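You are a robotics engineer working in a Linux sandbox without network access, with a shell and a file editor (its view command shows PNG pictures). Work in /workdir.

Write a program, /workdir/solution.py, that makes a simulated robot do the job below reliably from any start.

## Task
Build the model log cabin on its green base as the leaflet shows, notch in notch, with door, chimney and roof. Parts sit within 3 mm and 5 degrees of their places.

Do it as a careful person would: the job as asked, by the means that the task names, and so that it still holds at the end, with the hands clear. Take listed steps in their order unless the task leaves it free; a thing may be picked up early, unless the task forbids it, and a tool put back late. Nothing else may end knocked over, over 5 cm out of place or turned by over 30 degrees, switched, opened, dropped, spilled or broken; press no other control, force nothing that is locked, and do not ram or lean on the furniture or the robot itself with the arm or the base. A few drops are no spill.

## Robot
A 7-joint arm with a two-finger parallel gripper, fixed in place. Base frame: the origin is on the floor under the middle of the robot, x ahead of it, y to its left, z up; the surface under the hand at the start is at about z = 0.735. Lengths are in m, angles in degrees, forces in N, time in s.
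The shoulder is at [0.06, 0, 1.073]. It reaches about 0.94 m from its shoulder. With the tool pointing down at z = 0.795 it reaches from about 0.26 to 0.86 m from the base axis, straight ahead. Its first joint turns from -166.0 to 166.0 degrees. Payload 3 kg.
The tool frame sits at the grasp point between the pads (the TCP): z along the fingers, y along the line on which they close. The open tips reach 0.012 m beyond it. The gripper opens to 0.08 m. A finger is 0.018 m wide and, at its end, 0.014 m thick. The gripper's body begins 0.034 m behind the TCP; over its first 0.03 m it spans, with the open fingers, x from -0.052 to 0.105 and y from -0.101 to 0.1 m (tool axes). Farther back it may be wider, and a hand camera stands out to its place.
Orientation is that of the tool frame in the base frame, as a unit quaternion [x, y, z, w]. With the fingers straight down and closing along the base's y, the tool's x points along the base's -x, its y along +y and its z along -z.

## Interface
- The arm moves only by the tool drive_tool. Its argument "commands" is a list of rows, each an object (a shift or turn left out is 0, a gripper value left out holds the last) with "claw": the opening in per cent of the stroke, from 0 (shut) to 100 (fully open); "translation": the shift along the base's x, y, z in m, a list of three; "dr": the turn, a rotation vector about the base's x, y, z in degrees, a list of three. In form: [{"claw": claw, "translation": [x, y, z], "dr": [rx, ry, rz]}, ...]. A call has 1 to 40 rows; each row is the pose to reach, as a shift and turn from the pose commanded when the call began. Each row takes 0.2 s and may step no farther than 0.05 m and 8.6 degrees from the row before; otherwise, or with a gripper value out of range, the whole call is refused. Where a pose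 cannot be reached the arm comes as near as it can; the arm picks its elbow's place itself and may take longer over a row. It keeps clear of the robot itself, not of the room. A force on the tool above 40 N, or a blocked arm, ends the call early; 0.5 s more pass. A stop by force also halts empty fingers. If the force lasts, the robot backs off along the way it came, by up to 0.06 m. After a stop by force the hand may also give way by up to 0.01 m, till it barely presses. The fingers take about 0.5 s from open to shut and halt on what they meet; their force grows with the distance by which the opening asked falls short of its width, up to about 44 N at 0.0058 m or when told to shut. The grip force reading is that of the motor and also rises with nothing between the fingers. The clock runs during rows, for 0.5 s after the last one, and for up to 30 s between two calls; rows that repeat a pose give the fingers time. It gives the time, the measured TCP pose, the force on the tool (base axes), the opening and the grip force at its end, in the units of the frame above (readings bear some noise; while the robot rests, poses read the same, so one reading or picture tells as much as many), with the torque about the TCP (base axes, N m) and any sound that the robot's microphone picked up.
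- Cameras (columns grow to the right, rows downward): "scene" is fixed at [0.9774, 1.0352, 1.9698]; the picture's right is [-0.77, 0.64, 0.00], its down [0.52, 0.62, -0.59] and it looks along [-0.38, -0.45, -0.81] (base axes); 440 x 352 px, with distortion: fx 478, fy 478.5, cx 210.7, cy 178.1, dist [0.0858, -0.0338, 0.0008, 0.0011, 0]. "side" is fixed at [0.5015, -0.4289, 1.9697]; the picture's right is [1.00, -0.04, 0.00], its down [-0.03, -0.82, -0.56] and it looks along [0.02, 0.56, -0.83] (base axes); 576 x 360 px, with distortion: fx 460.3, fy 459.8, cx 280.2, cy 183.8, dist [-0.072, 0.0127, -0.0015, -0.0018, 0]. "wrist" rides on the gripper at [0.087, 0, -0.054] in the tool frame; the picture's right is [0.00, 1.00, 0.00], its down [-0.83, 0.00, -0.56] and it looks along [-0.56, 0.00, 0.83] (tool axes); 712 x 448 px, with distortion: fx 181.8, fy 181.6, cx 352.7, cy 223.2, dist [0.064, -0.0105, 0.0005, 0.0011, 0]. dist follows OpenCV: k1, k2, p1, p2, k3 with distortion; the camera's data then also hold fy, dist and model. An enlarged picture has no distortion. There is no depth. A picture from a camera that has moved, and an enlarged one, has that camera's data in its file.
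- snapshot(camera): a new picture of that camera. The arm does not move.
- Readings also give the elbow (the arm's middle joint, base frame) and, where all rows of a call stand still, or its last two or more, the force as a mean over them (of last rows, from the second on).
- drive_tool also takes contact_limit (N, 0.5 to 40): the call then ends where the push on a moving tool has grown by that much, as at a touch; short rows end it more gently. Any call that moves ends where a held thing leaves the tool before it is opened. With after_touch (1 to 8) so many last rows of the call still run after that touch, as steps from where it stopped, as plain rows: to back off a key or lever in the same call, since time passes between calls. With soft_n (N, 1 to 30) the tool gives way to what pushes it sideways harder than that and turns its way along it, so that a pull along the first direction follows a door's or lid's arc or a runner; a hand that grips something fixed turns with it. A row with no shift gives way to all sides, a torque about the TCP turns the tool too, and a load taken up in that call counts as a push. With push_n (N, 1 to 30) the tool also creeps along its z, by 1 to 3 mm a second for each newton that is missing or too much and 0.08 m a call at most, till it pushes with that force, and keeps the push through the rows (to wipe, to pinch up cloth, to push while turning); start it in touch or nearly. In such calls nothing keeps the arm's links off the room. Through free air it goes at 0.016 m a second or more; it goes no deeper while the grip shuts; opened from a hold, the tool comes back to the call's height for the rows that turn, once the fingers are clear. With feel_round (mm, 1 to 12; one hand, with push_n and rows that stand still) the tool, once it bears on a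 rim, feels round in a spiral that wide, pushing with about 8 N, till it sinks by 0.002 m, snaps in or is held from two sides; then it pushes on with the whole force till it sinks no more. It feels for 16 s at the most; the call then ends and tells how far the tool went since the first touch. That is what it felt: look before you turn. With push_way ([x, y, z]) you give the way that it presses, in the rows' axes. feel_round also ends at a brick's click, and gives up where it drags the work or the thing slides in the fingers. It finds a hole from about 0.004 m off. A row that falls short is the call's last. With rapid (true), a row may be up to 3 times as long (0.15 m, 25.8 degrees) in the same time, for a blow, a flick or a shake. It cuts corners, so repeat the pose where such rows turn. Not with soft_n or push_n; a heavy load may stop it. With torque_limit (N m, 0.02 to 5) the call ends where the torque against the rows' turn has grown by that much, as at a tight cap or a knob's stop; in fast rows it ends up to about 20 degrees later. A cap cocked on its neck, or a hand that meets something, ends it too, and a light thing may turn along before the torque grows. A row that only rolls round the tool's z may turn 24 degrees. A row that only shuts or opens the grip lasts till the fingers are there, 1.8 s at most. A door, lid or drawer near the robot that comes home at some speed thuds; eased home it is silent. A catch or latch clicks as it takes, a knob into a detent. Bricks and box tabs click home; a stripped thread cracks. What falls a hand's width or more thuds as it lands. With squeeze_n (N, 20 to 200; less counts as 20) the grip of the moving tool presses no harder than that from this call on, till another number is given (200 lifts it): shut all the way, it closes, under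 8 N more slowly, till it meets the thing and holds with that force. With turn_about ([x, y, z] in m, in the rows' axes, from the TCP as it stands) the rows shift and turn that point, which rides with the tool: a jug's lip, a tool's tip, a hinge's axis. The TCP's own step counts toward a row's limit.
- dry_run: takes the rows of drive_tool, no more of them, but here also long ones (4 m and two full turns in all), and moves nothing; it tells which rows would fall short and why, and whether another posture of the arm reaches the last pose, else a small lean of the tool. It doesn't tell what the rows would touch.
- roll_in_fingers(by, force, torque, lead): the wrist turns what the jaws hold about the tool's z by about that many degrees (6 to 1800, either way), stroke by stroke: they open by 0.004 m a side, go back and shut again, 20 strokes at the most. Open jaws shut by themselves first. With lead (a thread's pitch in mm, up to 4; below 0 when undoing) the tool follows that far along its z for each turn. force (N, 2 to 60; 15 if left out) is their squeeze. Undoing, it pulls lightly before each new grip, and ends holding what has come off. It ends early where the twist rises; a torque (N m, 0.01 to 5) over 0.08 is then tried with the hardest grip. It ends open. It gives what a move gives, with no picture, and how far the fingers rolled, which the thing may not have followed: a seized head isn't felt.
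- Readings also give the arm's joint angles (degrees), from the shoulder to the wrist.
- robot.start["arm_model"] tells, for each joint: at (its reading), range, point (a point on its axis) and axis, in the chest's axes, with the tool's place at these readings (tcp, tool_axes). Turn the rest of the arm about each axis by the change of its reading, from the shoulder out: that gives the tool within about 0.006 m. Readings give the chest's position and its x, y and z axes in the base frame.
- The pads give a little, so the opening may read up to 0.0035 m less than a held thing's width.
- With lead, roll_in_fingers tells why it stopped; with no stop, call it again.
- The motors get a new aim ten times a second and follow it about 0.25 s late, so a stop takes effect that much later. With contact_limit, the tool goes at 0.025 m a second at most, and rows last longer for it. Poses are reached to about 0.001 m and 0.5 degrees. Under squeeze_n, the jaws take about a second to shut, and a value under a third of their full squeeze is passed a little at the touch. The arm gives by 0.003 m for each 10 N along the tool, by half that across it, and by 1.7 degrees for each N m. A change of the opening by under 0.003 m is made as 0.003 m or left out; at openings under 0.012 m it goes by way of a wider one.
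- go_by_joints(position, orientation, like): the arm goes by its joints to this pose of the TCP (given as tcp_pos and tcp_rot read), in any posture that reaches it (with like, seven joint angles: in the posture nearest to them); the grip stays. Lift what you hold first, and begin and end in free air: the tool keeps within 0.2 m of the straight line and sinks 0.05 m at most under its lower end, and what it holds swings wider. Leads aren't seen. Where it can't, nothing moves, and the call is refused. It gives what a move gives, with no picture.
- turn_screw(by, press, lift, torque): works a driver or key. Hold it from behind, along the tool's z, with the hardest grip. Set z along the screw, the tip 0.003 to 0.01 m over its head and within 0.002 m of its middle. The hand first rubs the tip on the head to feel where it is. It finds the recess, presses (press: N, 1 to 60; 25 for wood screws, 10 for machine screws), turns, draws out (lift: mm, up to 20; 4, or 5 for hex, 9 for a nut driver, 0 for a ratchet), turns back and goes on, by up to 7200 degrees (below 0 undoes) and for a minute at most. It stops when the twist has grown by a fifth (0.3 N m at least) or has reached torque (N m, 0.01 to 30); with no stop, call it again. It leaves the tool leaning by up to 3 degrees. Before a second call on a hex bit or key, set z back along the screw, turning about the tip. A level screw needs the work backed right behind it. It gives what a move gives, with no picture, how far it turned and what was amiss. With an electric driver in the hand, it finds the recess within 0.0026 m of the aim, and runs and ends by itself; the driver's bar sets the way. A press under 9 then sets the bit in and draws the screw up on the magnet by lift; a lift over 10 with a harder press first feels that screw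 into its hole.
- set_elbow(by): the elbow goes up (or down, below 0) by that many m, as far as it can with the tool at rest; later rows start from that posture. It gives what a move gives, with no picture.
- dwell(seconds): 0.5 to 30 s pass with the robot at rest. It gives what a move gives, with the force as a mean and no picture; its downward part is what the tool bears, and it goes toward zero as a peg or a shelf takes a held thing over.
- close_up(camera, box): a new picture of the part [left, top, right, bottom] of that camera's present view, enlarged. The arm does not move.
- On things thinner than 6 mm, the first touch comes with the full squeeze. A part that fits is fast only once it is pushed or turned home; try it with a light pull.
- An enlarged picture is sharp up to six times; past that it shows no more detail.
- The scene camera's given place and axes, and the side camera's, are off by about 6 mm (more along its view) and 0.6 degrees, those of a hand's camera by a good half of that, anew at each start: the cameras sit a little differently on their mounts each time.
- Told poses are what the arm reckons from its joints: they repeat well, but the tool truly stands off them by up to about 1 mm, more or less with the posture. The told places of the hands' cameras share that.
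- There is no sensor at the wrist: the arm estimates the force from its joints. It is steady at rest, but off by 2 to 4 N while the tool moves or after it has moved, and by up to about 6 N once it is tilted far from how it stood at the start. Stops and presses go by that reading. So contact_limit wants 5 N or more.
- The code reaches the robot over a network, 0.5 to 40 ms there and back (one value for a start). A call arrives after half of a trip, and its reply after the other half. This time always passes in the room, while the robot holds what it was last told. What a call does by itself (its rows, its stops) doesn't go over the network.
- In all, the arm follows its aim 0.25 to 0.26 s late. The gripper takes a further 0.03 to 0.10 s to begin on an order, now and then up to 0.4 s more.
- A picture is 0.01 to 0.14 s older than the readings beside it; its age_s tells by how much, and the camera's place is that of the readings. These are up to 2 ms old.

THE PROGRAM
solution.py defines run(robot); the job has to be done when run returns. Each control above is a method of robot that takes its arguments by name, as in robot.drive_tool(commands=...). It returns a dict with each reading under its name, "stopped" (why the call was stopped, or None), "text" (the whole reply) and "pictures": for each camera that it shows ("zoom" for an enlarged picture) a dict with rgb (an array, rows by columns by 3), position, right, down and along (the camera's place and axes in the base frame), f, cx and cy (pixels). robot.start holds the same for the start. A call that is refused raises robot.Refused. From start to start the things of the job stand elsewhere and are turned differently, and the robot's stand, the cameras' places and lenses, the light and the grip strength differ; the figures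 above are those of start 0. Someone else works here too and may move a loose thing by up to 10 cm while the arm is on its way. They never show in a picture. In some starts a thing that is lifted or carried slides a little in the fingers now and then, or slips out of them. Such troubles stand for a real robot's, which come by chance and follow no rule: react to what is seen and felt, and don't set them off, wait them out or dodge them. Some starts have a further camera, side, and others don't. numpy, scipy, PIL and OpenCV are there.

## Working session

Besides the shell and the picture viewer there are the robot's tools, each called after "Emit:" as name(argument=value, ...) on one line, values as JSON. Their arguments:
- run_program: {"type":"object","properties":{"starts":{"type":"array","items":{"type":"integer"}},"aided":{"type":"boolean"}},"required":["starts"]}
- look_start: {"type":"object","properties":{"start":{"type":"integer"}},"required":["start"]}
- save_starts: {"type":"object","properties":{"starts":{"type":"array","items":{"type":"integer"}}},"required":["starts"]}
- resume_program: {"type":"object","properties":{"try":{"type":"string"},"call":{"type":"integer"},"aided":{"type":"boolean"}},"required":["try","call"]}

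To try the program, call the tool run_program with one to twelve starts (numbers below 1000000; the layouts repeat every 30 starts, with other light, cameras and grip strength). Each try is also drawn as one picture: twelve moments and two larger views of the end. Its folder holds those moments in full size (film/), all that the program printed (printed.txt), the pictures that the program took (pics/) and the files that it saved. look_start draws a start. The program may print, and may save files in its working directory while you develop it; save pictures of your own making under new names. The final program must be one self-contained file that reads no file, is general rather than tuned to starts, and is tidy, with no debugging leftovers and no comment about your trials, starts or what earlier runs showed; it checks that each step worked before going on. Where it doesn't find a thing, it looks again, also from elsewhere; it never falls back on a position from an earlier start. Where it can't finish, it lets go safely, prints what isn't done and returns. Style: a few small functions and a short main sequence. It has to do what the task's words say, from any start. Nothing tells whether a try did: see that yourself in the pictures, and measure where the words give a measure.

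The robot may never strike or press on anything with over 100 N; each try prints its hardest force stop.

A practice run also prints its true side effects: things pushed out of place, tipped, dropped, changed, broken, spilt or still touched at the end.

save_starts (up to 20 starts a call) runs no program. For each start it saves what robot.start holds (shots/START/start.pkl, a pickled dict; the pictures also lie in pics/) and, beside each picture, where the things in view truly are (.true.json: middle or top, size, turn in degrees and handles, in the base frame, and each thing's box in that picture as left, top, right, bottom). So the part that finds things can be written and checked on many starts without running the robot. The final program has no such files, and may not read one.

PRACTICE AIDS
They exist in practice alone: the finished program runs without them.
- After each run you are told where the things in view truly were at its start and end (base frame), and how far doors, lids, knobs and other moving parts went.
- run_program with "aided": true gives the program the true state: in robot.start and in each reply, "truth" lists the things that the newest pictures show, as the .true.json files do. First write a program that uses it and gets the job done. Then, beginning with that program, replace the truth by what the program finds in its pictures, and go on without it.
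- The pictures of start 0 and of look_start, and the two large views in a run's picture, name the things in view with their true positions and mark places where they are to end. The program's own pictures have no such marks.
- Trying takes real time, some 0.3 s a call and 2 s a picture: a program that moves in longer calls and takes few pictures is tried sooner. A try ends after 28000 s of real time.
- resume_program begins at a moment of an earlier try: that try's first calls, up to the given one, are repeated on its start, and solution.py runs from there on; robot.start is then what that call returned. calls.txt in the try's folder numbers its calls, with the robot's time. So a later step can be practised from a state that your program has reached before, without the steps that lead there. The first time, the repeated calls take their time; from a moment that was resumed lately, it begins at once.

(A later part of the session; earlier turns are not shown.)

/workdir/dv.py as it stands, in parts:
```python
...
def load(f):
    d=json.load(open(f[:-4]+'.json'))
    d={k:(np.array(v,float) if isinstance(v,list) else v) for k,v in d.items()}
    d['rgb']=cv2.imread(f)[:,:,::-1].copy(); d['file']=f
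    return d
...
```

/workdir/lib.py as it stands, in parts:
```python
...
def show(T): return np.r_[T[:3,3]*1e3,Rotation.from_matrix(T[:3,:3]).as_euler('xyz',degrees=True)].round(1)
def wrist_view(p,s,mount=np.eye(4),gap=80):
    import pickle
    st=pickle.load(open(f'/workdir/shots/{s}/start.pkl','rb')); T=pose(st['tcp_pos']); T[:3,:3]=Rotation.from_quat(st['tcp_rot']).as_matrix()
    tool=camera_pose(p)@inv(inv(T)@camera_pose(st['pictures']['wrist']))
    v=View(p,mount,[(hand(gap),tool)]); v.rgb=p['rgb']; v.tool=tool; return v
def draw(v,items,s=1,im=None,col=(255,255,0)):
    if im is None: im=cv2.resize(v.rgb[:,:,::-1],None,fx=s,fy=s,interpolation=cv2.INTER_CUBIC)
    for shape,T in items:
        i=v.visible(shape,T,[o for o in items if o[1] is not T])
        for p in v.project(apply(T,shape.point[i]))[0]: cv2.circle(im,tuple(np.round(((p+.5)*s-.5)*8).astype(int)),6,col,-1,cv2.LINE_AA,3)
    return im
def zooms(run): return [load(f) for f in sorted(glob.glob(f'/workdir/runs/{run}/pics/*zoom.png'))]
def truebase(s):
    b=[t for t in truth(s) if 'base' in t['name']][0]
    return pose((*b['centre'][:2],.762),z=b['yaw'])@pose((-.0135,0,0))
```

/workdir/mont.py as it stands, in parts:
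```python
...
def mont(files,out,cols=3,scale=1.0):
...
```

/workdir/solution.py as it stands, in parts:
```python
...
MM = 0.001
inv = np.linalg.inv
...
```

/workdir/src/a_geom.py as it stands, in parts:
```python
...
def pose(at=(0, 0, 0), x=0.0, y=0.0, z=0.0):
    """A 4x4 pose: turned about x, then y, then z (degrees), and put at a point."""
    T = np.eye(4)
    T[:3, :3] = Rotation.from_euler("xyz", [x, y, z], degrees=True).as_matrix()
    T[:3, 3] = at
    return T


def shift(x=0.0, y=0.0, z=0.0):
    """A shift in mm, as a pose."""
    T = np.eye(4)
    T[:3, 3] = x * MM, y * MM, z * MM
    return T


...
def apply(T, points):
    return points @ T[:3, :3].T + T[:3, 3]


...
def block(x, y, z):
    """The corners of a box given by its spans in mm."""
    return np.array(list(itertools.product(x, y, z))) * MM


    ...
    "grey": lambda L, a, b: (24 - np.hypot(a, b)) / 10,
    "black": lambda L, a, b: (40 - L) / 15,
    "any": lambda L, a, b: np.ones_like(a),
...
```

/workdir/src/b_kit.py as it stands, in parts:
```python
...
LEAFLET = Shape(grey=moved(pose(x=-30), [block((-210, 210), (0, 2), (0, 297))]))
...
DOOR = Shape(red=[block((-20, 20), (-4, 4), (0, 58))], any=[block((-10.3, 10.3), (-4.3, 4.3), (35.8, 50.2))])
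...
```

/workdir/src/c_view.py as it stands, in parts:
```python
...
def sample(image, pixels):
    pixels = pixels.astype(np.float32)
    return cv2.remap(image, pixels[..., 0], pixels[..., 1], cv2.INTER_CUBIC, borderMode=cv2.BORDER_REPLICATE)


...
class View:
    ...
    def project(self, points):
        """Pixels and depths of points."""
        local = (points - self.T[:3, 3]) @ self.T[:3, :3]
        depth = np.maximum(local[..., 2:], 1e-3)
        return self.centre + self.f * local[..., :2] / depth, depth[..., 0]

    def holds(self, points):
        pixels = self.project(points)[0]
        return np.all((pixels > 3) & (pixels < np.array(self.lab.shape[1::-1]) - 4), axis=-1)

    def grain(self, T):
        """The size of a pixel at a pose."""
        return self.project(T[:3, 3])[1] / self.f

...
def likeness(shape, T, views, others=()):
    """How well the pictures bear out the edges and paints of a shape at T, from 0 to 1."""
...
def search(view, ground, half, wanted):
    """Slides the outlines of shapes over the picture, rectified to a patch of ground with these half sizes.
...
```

View /workdir/tmp/m.png

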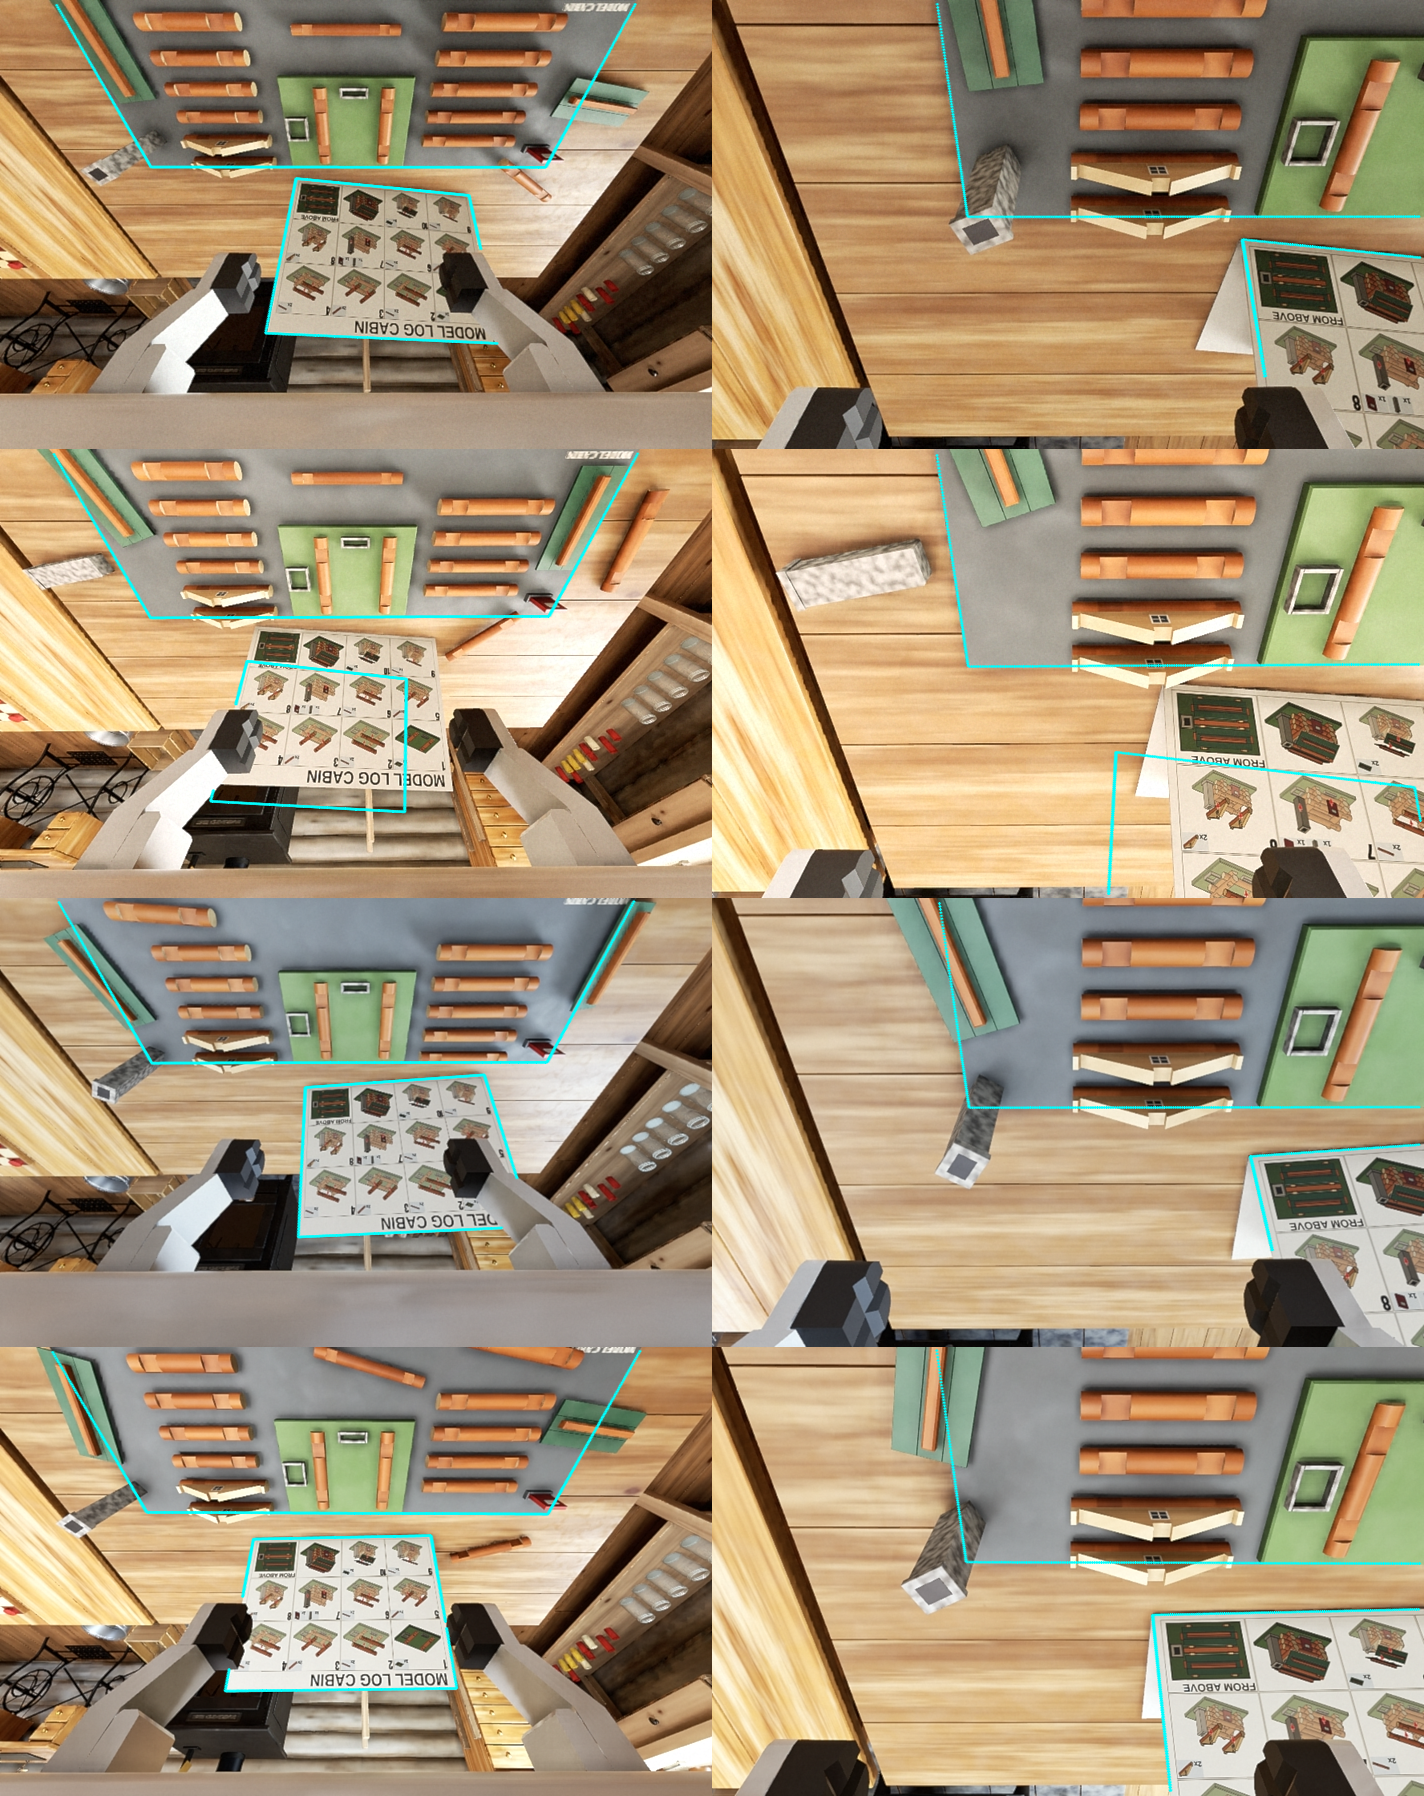

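```bash
cd /workdir && sed -i 's/^LEAFLET = .*/LEAFLET = Shape(grey=[block((-210, 210), (0, 1), (0, 297))])/' src/b_kit.py && cat > t12.py <<'E'
exec(open('lib.py').read())
ims=[]
for s in (0,1,7,10,12,16,18,22,24,26):
    P=zooms(f'010_start{s}'); m,B=np.load(f'tmp/mount_{s}.npy'); V=[wrist_view(p,s,m) for p in P[1:7]]
    t0=time.time()
    C=search(V[5],B@shift(0,170,-19),(.2,.12),[(LEAFLET,[pose(x=-l,z=a) for a in range(-24,25,2)],3) for l in range(14,40,4)])
    F=[fit(LEAFLET,L,V,6*MM,slack=(.02,.005,.005,.1,.01,.2)) for _,_,L in C]; lk=[likeness(LEAFLET,L,V) for L in F]; k=np.argmax(lk)
    print(s,round(C[k][0],2),show(inv(B)@C[k][2]),show(inv(B)@F[k]),np.sort(lk)[::-1][:8].round(2),round(time.time()-t0,1))
E
python3 t12.py; ls runs/00[4-9]*/pics | head -120 | tr '\n' ' '
```

```text
0 0.22 [-62.5 157.5 -19.  -18.    0.   -6. ] [-74.4 157.  -18.4 -28.1  -0.9  -8. ] [0.6  0.6  0.6  0.6  0.6  0.6  0.59 0.33] 1.3
1 0.25 [-50. 150. -19. -18.   0.   4.] [-66.9 146.8 -18.3 -29.8  -0.4   2.7] [0.66 0.66 0.66 0.66 0.66 0.66 0.49 0.4 ] 1.4
7 0.21 [ 22.5 147.5 -19.  -38.    0.   -4. ] [ 20.8 142.7 -17.5 -31.1  -0.2  -5.2] [0.64 0.64 0.64 0.64 0.63 0.63 0.53 0.28] 1.2
10 0.13 [-42.5 137.5 -19.  -14.    0.   -0. ] [-50.2 136.9 -17.1 -30.6  -0.2  -0.2] [0.42 0.42 0.42 0.42 0.42 0.42 0.41 0.25] 1.2
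12 0.24 [ 20. 285. -19. -30.   0.  -2.] [ 33.9 296.5 -15.1 -32.2  -1.8  -0. ] [0.32 0.32 0.32 0.32 0.32 0.31 0.28 0.25] 1.1
16 0.45 [-95. 150. -19. -18.   0.   4.] [-89.6 152.1 -18.  -30.5  -0.3   4.6] [0.73 0.73 0.73 0.73 0.73 0.73 0.72 0.38] 1.3
18 0.55 [-10.  152.5 -19.  -14.    0.    2. ] [-11.5 151.1 -17.7 -30.4  -0.2   1.1] [0.7 0.7 0.7 0.7 0.7 0.7 0.7 0.3] 1.4
22 0.61 [ 27.5 167.5 -19.  -38.    0.    2. ] [ 26.1 168.6 -18.9 -30.1  -0.2   1.5] [0.75 0.75 0.75 0.75 0.65 0.65 0.65 0.29] 1.2
24 0.43 [-70. 150. -19. -14.   0.  -8.] [-81.9 150.7 -18.  -28.7  -0.9  -8.8] [0.73 0.73 0.73 0.73 0.73 0.73 0.73 0.42] 1.3
26 0.46 [  2.5 135.  -19.  -22.    0.   -2. ] [  1.4 135.1 -17.  -31.1  -0.   -2.3] [0.75 0.75 0.75 0.75 0.75 0.75 0.59 0.34] 1.3
runs/004_start3/pics: 000_scene.json 000_scene.png 000_side.json 000_side.png 000_wrist.json 000_wrist.png 001_zoom.json 001_zoom.png 002_zoom.json 002_zoom.png  runs/005_start3/pics: 000_scene.json 000_scene.png 000_side.json 000_side.png 000_wrist.json 000_wrist.png 001_zoom.json 001_zoom.png 002_zoom.json 002_zoom.png 003_zoom.json 003_zoom.png 004_zoom.json 004_zoom.png 005_zoom.json 005_zoom.png 006_zoom.json 006_zoom.png 007_zoom.json 007_zoom.png 008_zoom.json 008_zoom.png 009_zoom.json 009_zoom.png 010_zoom.json 010_zoom.png 012_zoom.json 012_zoom.png 013_wrist.json 013_wrist.png  runs/006_start3/pics: 000_scene.json 000_scene.png 000_side.json 000_side.png 000_wrist.json 000_wrist.png 002_zoom.json 002_zoom.png 004_zoom.json 004_zoom.png 007_zoom.json 007_zoom.png 009_zoom.json 009_zoom.png 011_zoom.json 011_zoom.png 014_zoom.json 014_zoom.png 016_zoom.json 016_zoom.png 019_zoom.json 019_zoom.png 021_zoom.json 021_zoom.png 023_zoom.json 023_zoom.png 026_zoom.json 026_zoom.png 028_zoom.json 028_zoom.png 029_wrist.json 029_wrist.png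  runs/007_start3/pics: 000_scene.json 000_scene.png 000_side.json 000_side.png 000_wrist.json 000_wrist.png 002_zoom.json 002_zoom.png 005_zoom.json 005_zoom.png 007_zoom.json 007_zoom.png 010_zoom.json 010_zoom.png 012_zoom.json 012_zoom.png 015_zoom.json 015_zoom.png 017_zoom.json 017_zoom.png 020_zoom.json 020_zoom.png 022_zoom.json 022_zoom.png 025_zoom.json 025_zoom.png 027_zoom.json 027_zoom.png 030_zoom.json 030_zoom.png 032_zoom.json 032_zoom.png 034_zoom.json 034_zoom.png 037_zoom.json 037_zoom.png 039_zoom.json 039_zoom.png 042_zoom.json 042_zoom.png 044_zoom.json 
```

```bash
cd /workdir && cat > t13.py <<'E'
exec(open('lib.py').read())
for s in (0,1,7,10,12,16,18,22,24,26):
    P=zooms(f'010_start{s}'); m,B=np.load(f'tmp/mount_{s}.npy'); V=[wrist_view(p,s,m) for p in P[1:7]]
    def col(v,xs,ys,z): 
        p=apply(B,block(xs,ys,[z])); return np.median(sample(v.lab,v.project(p)[0][None])[0],axis=0).round(0)
    L={0:(-74,157),1:(-67,147),7:(21,143),10:(-50,137),12:(-40,150),16:(-90,152),18:(-11,151),22:(26,169),24:(-82,151),26:(1,135)}[s]
    print(s,'mat',col(V[4],range(-100,100,10),range(-140,-100,10),-18),'paper',col(V[5],range(L[0]-150,L[0]+150,7),range(L[1]+30,L[1]+60,3),50),'table',col(V[1],range(-560,-480,7),range(120,220,7),-27),col(V[4],range(-100,100,10),range(-245,-210,5),-27),'sill',col(V[4],[-62,-60,-58,58,60,62],range(-25,25,5),12),'green',col(V[4],range(-30,30,5),range(-30,30,5),0))
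E
python3 t13.py
```

```text
0 mat [52. -0.  4.] paper [71.  1. 14.] table [73.  7. 30.] [53. 16. 31.] sill [70. 23. 43.] green [ 70. -21.  32.]
1 mat [42. -1.  4.] paper [73.  0. 12.] table [73. 11. 34.] [43. 13. 28.] sill [57. 20. 37.] green [ 54. -18.  27.]
7 mat [66.  0.  6.] paper [85.  1. 12.] table [88.  6. 26.] [67. 14. 34.] sill [82. 14. 42.] green [ 82. -17.  31.]
10 mat [46. -3.  7.] paper [61. -1. 18.] table [71.  2. 26.] [39. 12. 27.] sill [63. 21. 42.] green [ 62. -22.  32.]
12 mat [60.  1.  6.] paper [93.  2. 13.] table [74.  9. 32.] [57. 18. 33.] sill [78. 18. 44.] green [ 76. -18.  33.]
16 mat [61. -2. -6.] paper [75. -0.  3.] table [85.  3. 17.] [57. 10. 22.] sill [74. 12. 32.] green [ 72. -21.  21.]
18 mat [55. -2. -4.] paper [76. -1.  3.] table [63.  8. 28.] [54. 11. 23.] sill [69. 16. 34.] green [ 68. -22.  24.]
22 mat [62. -1. -0.] paper [86. -1.  4.] table [75.  6. 30.] [59. 15. 28.] sill [78. 16. 39.] green [ 76. -22.  29.]
24 mat [50. -0. -0.] paper [78.  1.  9.] table [70.  9. 27.] [48. 14. 25.] sill [66. 21. 37.] green [ 64. -20.  27.]
26 mat [38.  0. -2.] paper [63.  2.  8.] table [63. 10. 22.] [40. 12. 22.] sill [56. 25. 35.] green [ 54. -19.  22.]
```

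```bash
cd /workdir && sed -i 's/^LEAFLET = .*/LEAFLET = Shape(paper=moved(shift(z=9) @ pose(x=-30), [block((-210, 210), (0, 1), (0, 297))]))/' src/b_kit.py && sed -i 's/    "black": lambda L, a, b: (40 - L) \/ 15,/    "paper": lambda L, a, b: (28 - np.hypot(a, b)) \/ 8,/' src/a_geom.py && cat > t12.py <<'E'
exec(open('lib.py').read())
for s in (0,1,7,10,12,16,18,22,24,26):
    P=zooms(f'010_start{s}'); m,B=np.load(f'tmp/mount_{s}.npy'); V=[wrist_view(p,s,m) for p in P[1:7]]
    t0=time.time()
    C=search(V[5],B@shift(0,170,-27),(.2,.12),[(LEAFLET,[pose(z=a) for a in np.arange(-24,25,1.5)],10)])
    F=[fit(LEAFLET,L,V,6*MM,slack=(.02,.005,.002,.02,.005,.2)) for _,_,L in C]; lk=[likeness(LEAFLET,L,V) for L in F]; k=np.argmax(lk)
    print(s,k,round(C[k][0],2),show(inv(B)@F[k]),np.sort(lk)[::-1][:4].round(2),round(time.time()-t0,1))
ims=[]
for run in ('006_start3','007_start3','008_start3','009_start3'):
    B=truebase(3)
    for p in zooms(run):
        v=wrist_view(p,3); c=B@shift(-380,53,-18)
        if v.holds(c[:3,3]) and v.grain(c)<.35*MM:
            D=fit(DOOR,c,[v],6*MM); u=v.project(D[:3,3]+[0,0,.02])[0].astype(int); r=int(.05/v.grain(c)); im=draw(v,[(DOOR,D)])[max(0,u[1]-r):u[1]+r,max(0,u[0]-r):u[0]+r]
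            ims.append(cv2.resize(im,None,fx=450/max(im.shape),fy=450/max(im.shape))); print(p['file'][-30:],show(inv(B)@D))
mont(ims[:8],'tmp/m.png',4)
E
python3 t12.py
```

```text
0 0 0.46 [-73.  157.2 -27.    0.2   0.   -6.8] [0.76 0.4  0.34 0.31] 0.7
1 0 0.46 [-66.9 146.4 -26.8  -0.1  -0.4   2.8] [0.73 0.4  0.37 0.32] 0.6
7 0 0.51 [ 20.8 142.6 -26.6  -1.   -0.2  -5.2] [0.74 0.41 0.33 0.32] 0.5
10 0 0.34 [-50.2 136.5 -25.8  -0.9  -0.2  -0.2] [0.69 0.44 0.31 0.23] 0.6
12 0 0.56 [ -5.2 165.  -27.   -0.3  -0.2   2.3] [0.75 0.34 0.31 0.25] 0.5
16 0 0.5 [-89.5 152.  -27.   -0.5  -0.2   4.7] [0.73 0.5  0.49 0.47] 0.7
18 0 0.59 [-11.5 151.  -26.6  -0.4  -0.2   1.1] [0.7  0.43 0.36 0.35] 0.7
22 0 0.61 [ 26.1 168.6 -27.9  -0.1  -0.2   1.5] [0.75 0.39 0.37 0.36] 0.5
24 0 0.49 [-81.9 150.5 -26.6   0.9  -0.8  -8.8] [0.74 0.39 0.31 0.31] 0.7
26 3 0.44 [  1.3 135.  -26.1  -1.1  -0.   -2.3] [0.76 0.46 0.42 0.42] 0.7
s/007_start3/pics/002_zoom.png [-378.1   61.5  -21.1    6.5    0.4    0.6]
s/007_start3/pics/005_zoom.png [-382.6   56.3  -15.9    0.1    3.6    0. ]
s/007_start3/pics/007_zoom.png [-373.5   52.8  -23.9    5.1   -3.5   17.4]
s/007_start3/pics/010_zoom.png [-377.6   47.8  -22.9   -1.1   -0.7    0.4]
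```

View /workdir/tmp/m.png

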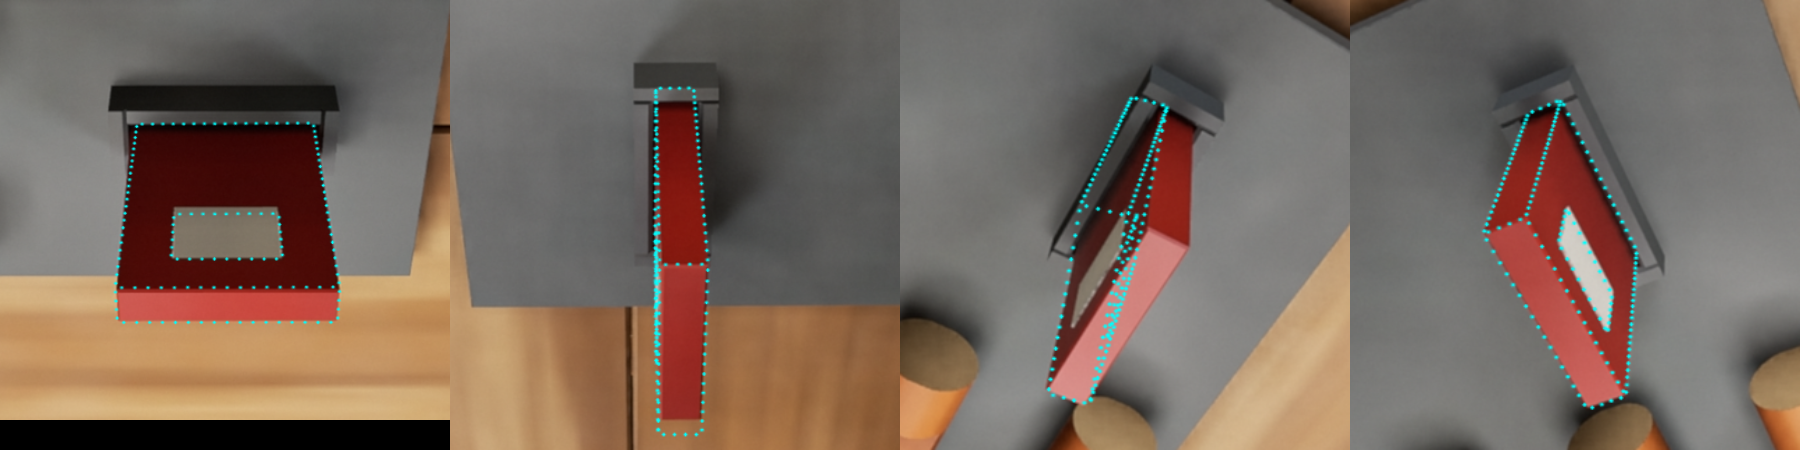

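```bash
cd /workdir && cat runs/010_start7/printed.txt | cut -c1-260 | head -12; cat runs/010_start7/pics/004_zoom.json; grep -h -i "stop" runs/009_start3/printed.txt | cut -c1-400 | head -5; python3 -c "
import pickle
st=pickle.load(open('shots/3/start.pkl','rb')); print({k:(v if k not in('pictures','arm_model','text') else '..') for k,v in st.items()}); print({k:v for k,v in st['pictures']['wrist'].items() if k!='rgb'})"; cat runs/009_start3/calls.txt | cut -c1-200 | head -20
```

```text
go t 1.2 err [-0.1  0.   0.8] [0. 0. 0.] fk [-0.4  0.  -0.1] None [72.0, -35.3, 12.7, 142.6, 7.7, 72.2, 80.0] [0.2, 0.1, 0.0] 0.08 0.0
jump [91. 13. -0. 92. -0. 75. 46.] t 3.4 err [ 0.4  0.7 -0.6] [0.11 0.04 0.03] fk [-1.  -0.2  0.6] None [88.4, 13.4, 2.5, 92.0, -0.5, 74.5, 45.9] [1.0, -1.3, -0.3] 0.08 0.1
jump [ 18. -11.   0. 122.   0.  69. -27.] t 6.3 err [-0.1 -0.3 -0.2] [0.11 0.04 0.03] fk [-0.5  0.1 -0.1] None [17.9, -10.8, -0.1, 121.7, 0.1, 69.2, -27.2] [0.2, 1.0, 1.9] 0.08 0.1
jump [ 59. -18.   0. 129.   0.  69.  14.] t 8.5 err [-0.   0.2 -0.5] [-0.    0.    0.03] fk [ 0.1 -0.1  0.6] None [58.1, -17.9, 1.0, 128.8, 0.4, 69.1, 14.0] [0.2, -0.8, 0.8] 0.08 0.1
jump [ 53.   5.  -0. 135.   0.  40.  98.] t 11.2 err [ 0.8 -0.3  0. ] [ 0.15  0.06 -0.28] fk [ 0.1 -0.  -0. ] None [48.6, 5.1, 4.1, 135.0, -0.2, 39.8, 98.2] [-0.6, -0.7, 0.9] 0.08 0.0
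jump [ 59.   7.   0. 133.   0.  41. -76.] t 16.1 err [ 0.4 -0.2 -0.1] [-0.   -0.   -0.03] fk [ 0.3 -1.  -0.3] None [54.3, 6.8, 5.0, 132.7, -0.9, 40.6, -75.0] [-0.7, -0.2, 0.4] 0.08 0.1
jump [ 56.  10.   0. 128.   0.  42.  11.] t 18.9 err [0.1 0.2 0.2] [-0.    0.    0.03] fk [-0.7 -0.3 -0.5] None [56.9, 10.1, -1.3, 128.0, 0.4, 42.0, 10.3] [-0.1, -0.2, 0.3] 0.08 0.1
{"position": [-0.0079, 0.5724, 1.1841], "right": [-0.7077, 0.7065, 0.0011], "down": [0.5855, 0.5856, 0.5606], "along": [0.3954, 0.3973, -0.8281], "f": 390.6, "cx": 357.2, "cy": 459.5, "age_s": 0.049}go t 11.0 err [-0.8  0.2  0.5] [0. 0. 0.] fk [-0.2  0.3  0.2] stopped in row 2: the force on the tool passed its limit at 40 N (the readings are from after the stop); the commanded pose is now the measured one [0.0, 17.7, 0.0, 163.2, -0.3, -0.9, 0.2] [-0.1, 0.4, 0.2] 0.0 0.1
{'stopped': None, 'text': '..', 't': 0.0, 'tcp_pos': [0.4302, 0.2258, 1.0364], 'tcp_rot': [0.0, 1.0, 0.002, 0.001], 'contact_force': [0.0, 0.0, 0.1], 'moment': [0.0, 0.0, 0.0], 'finger_gap': 0.0801, 'grasp_force': 0.1, 'joint angles': [29.9, -17.4, 1.4, 142.9, 0.6, 54.3, 30.9], 'elbow': [0.0449, -0.0061, 1.3991], 'chest position': [-0.0002, 0.0, 1.0729], 'chest axes': [[1.0, -0.0004, 0.0], [0.0004, 1.0, 0.0], [0.0, 0.0, 1.0]], 'pictures': '..', 'arm_model': '..'}
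{'position': array([0.3432, 0.2257, 1.0889]), 'right': array([-4.0e-04,  1.0e+00,  2.1e-03]), 'down': array([ 0.8258, -0.0009,  0.564 ]), 'along': array([ 0.564 ,  0.002 , -0.8258]), 'f': 181.8, 'cx': 352.7, 'cy': 223.2, 'fy': 181.6, 'dist': array([ 0.064 , -0.0105,  0.0005,  0.0011,  0.    ]), 'model': 'radial', 'age_s': 0.021}
1 1.5 s go_by_joints
2 1.6 s close_up
3 1.6 s close_up
4 1.6 s close_up
5 3.2 s drive_tool
6 3.2 s close_up
7 4.5 s drive_tool
8 4.6 s close_up
9 6.0 s go_by_joints
10 6.9 s drive_tool
11 7.9 s drive_tool
12 8.8 s drive_tool
13 9.8 s drive_tool
14 11.0 s drive_tool
15 12.0 s drive_tool
16 12.9 s drive_tool
17 13.8 s drive_tool
18 15.6 s drive_tool
19 17.6 s go_by_joints
20 19.3 s drive_tool
```

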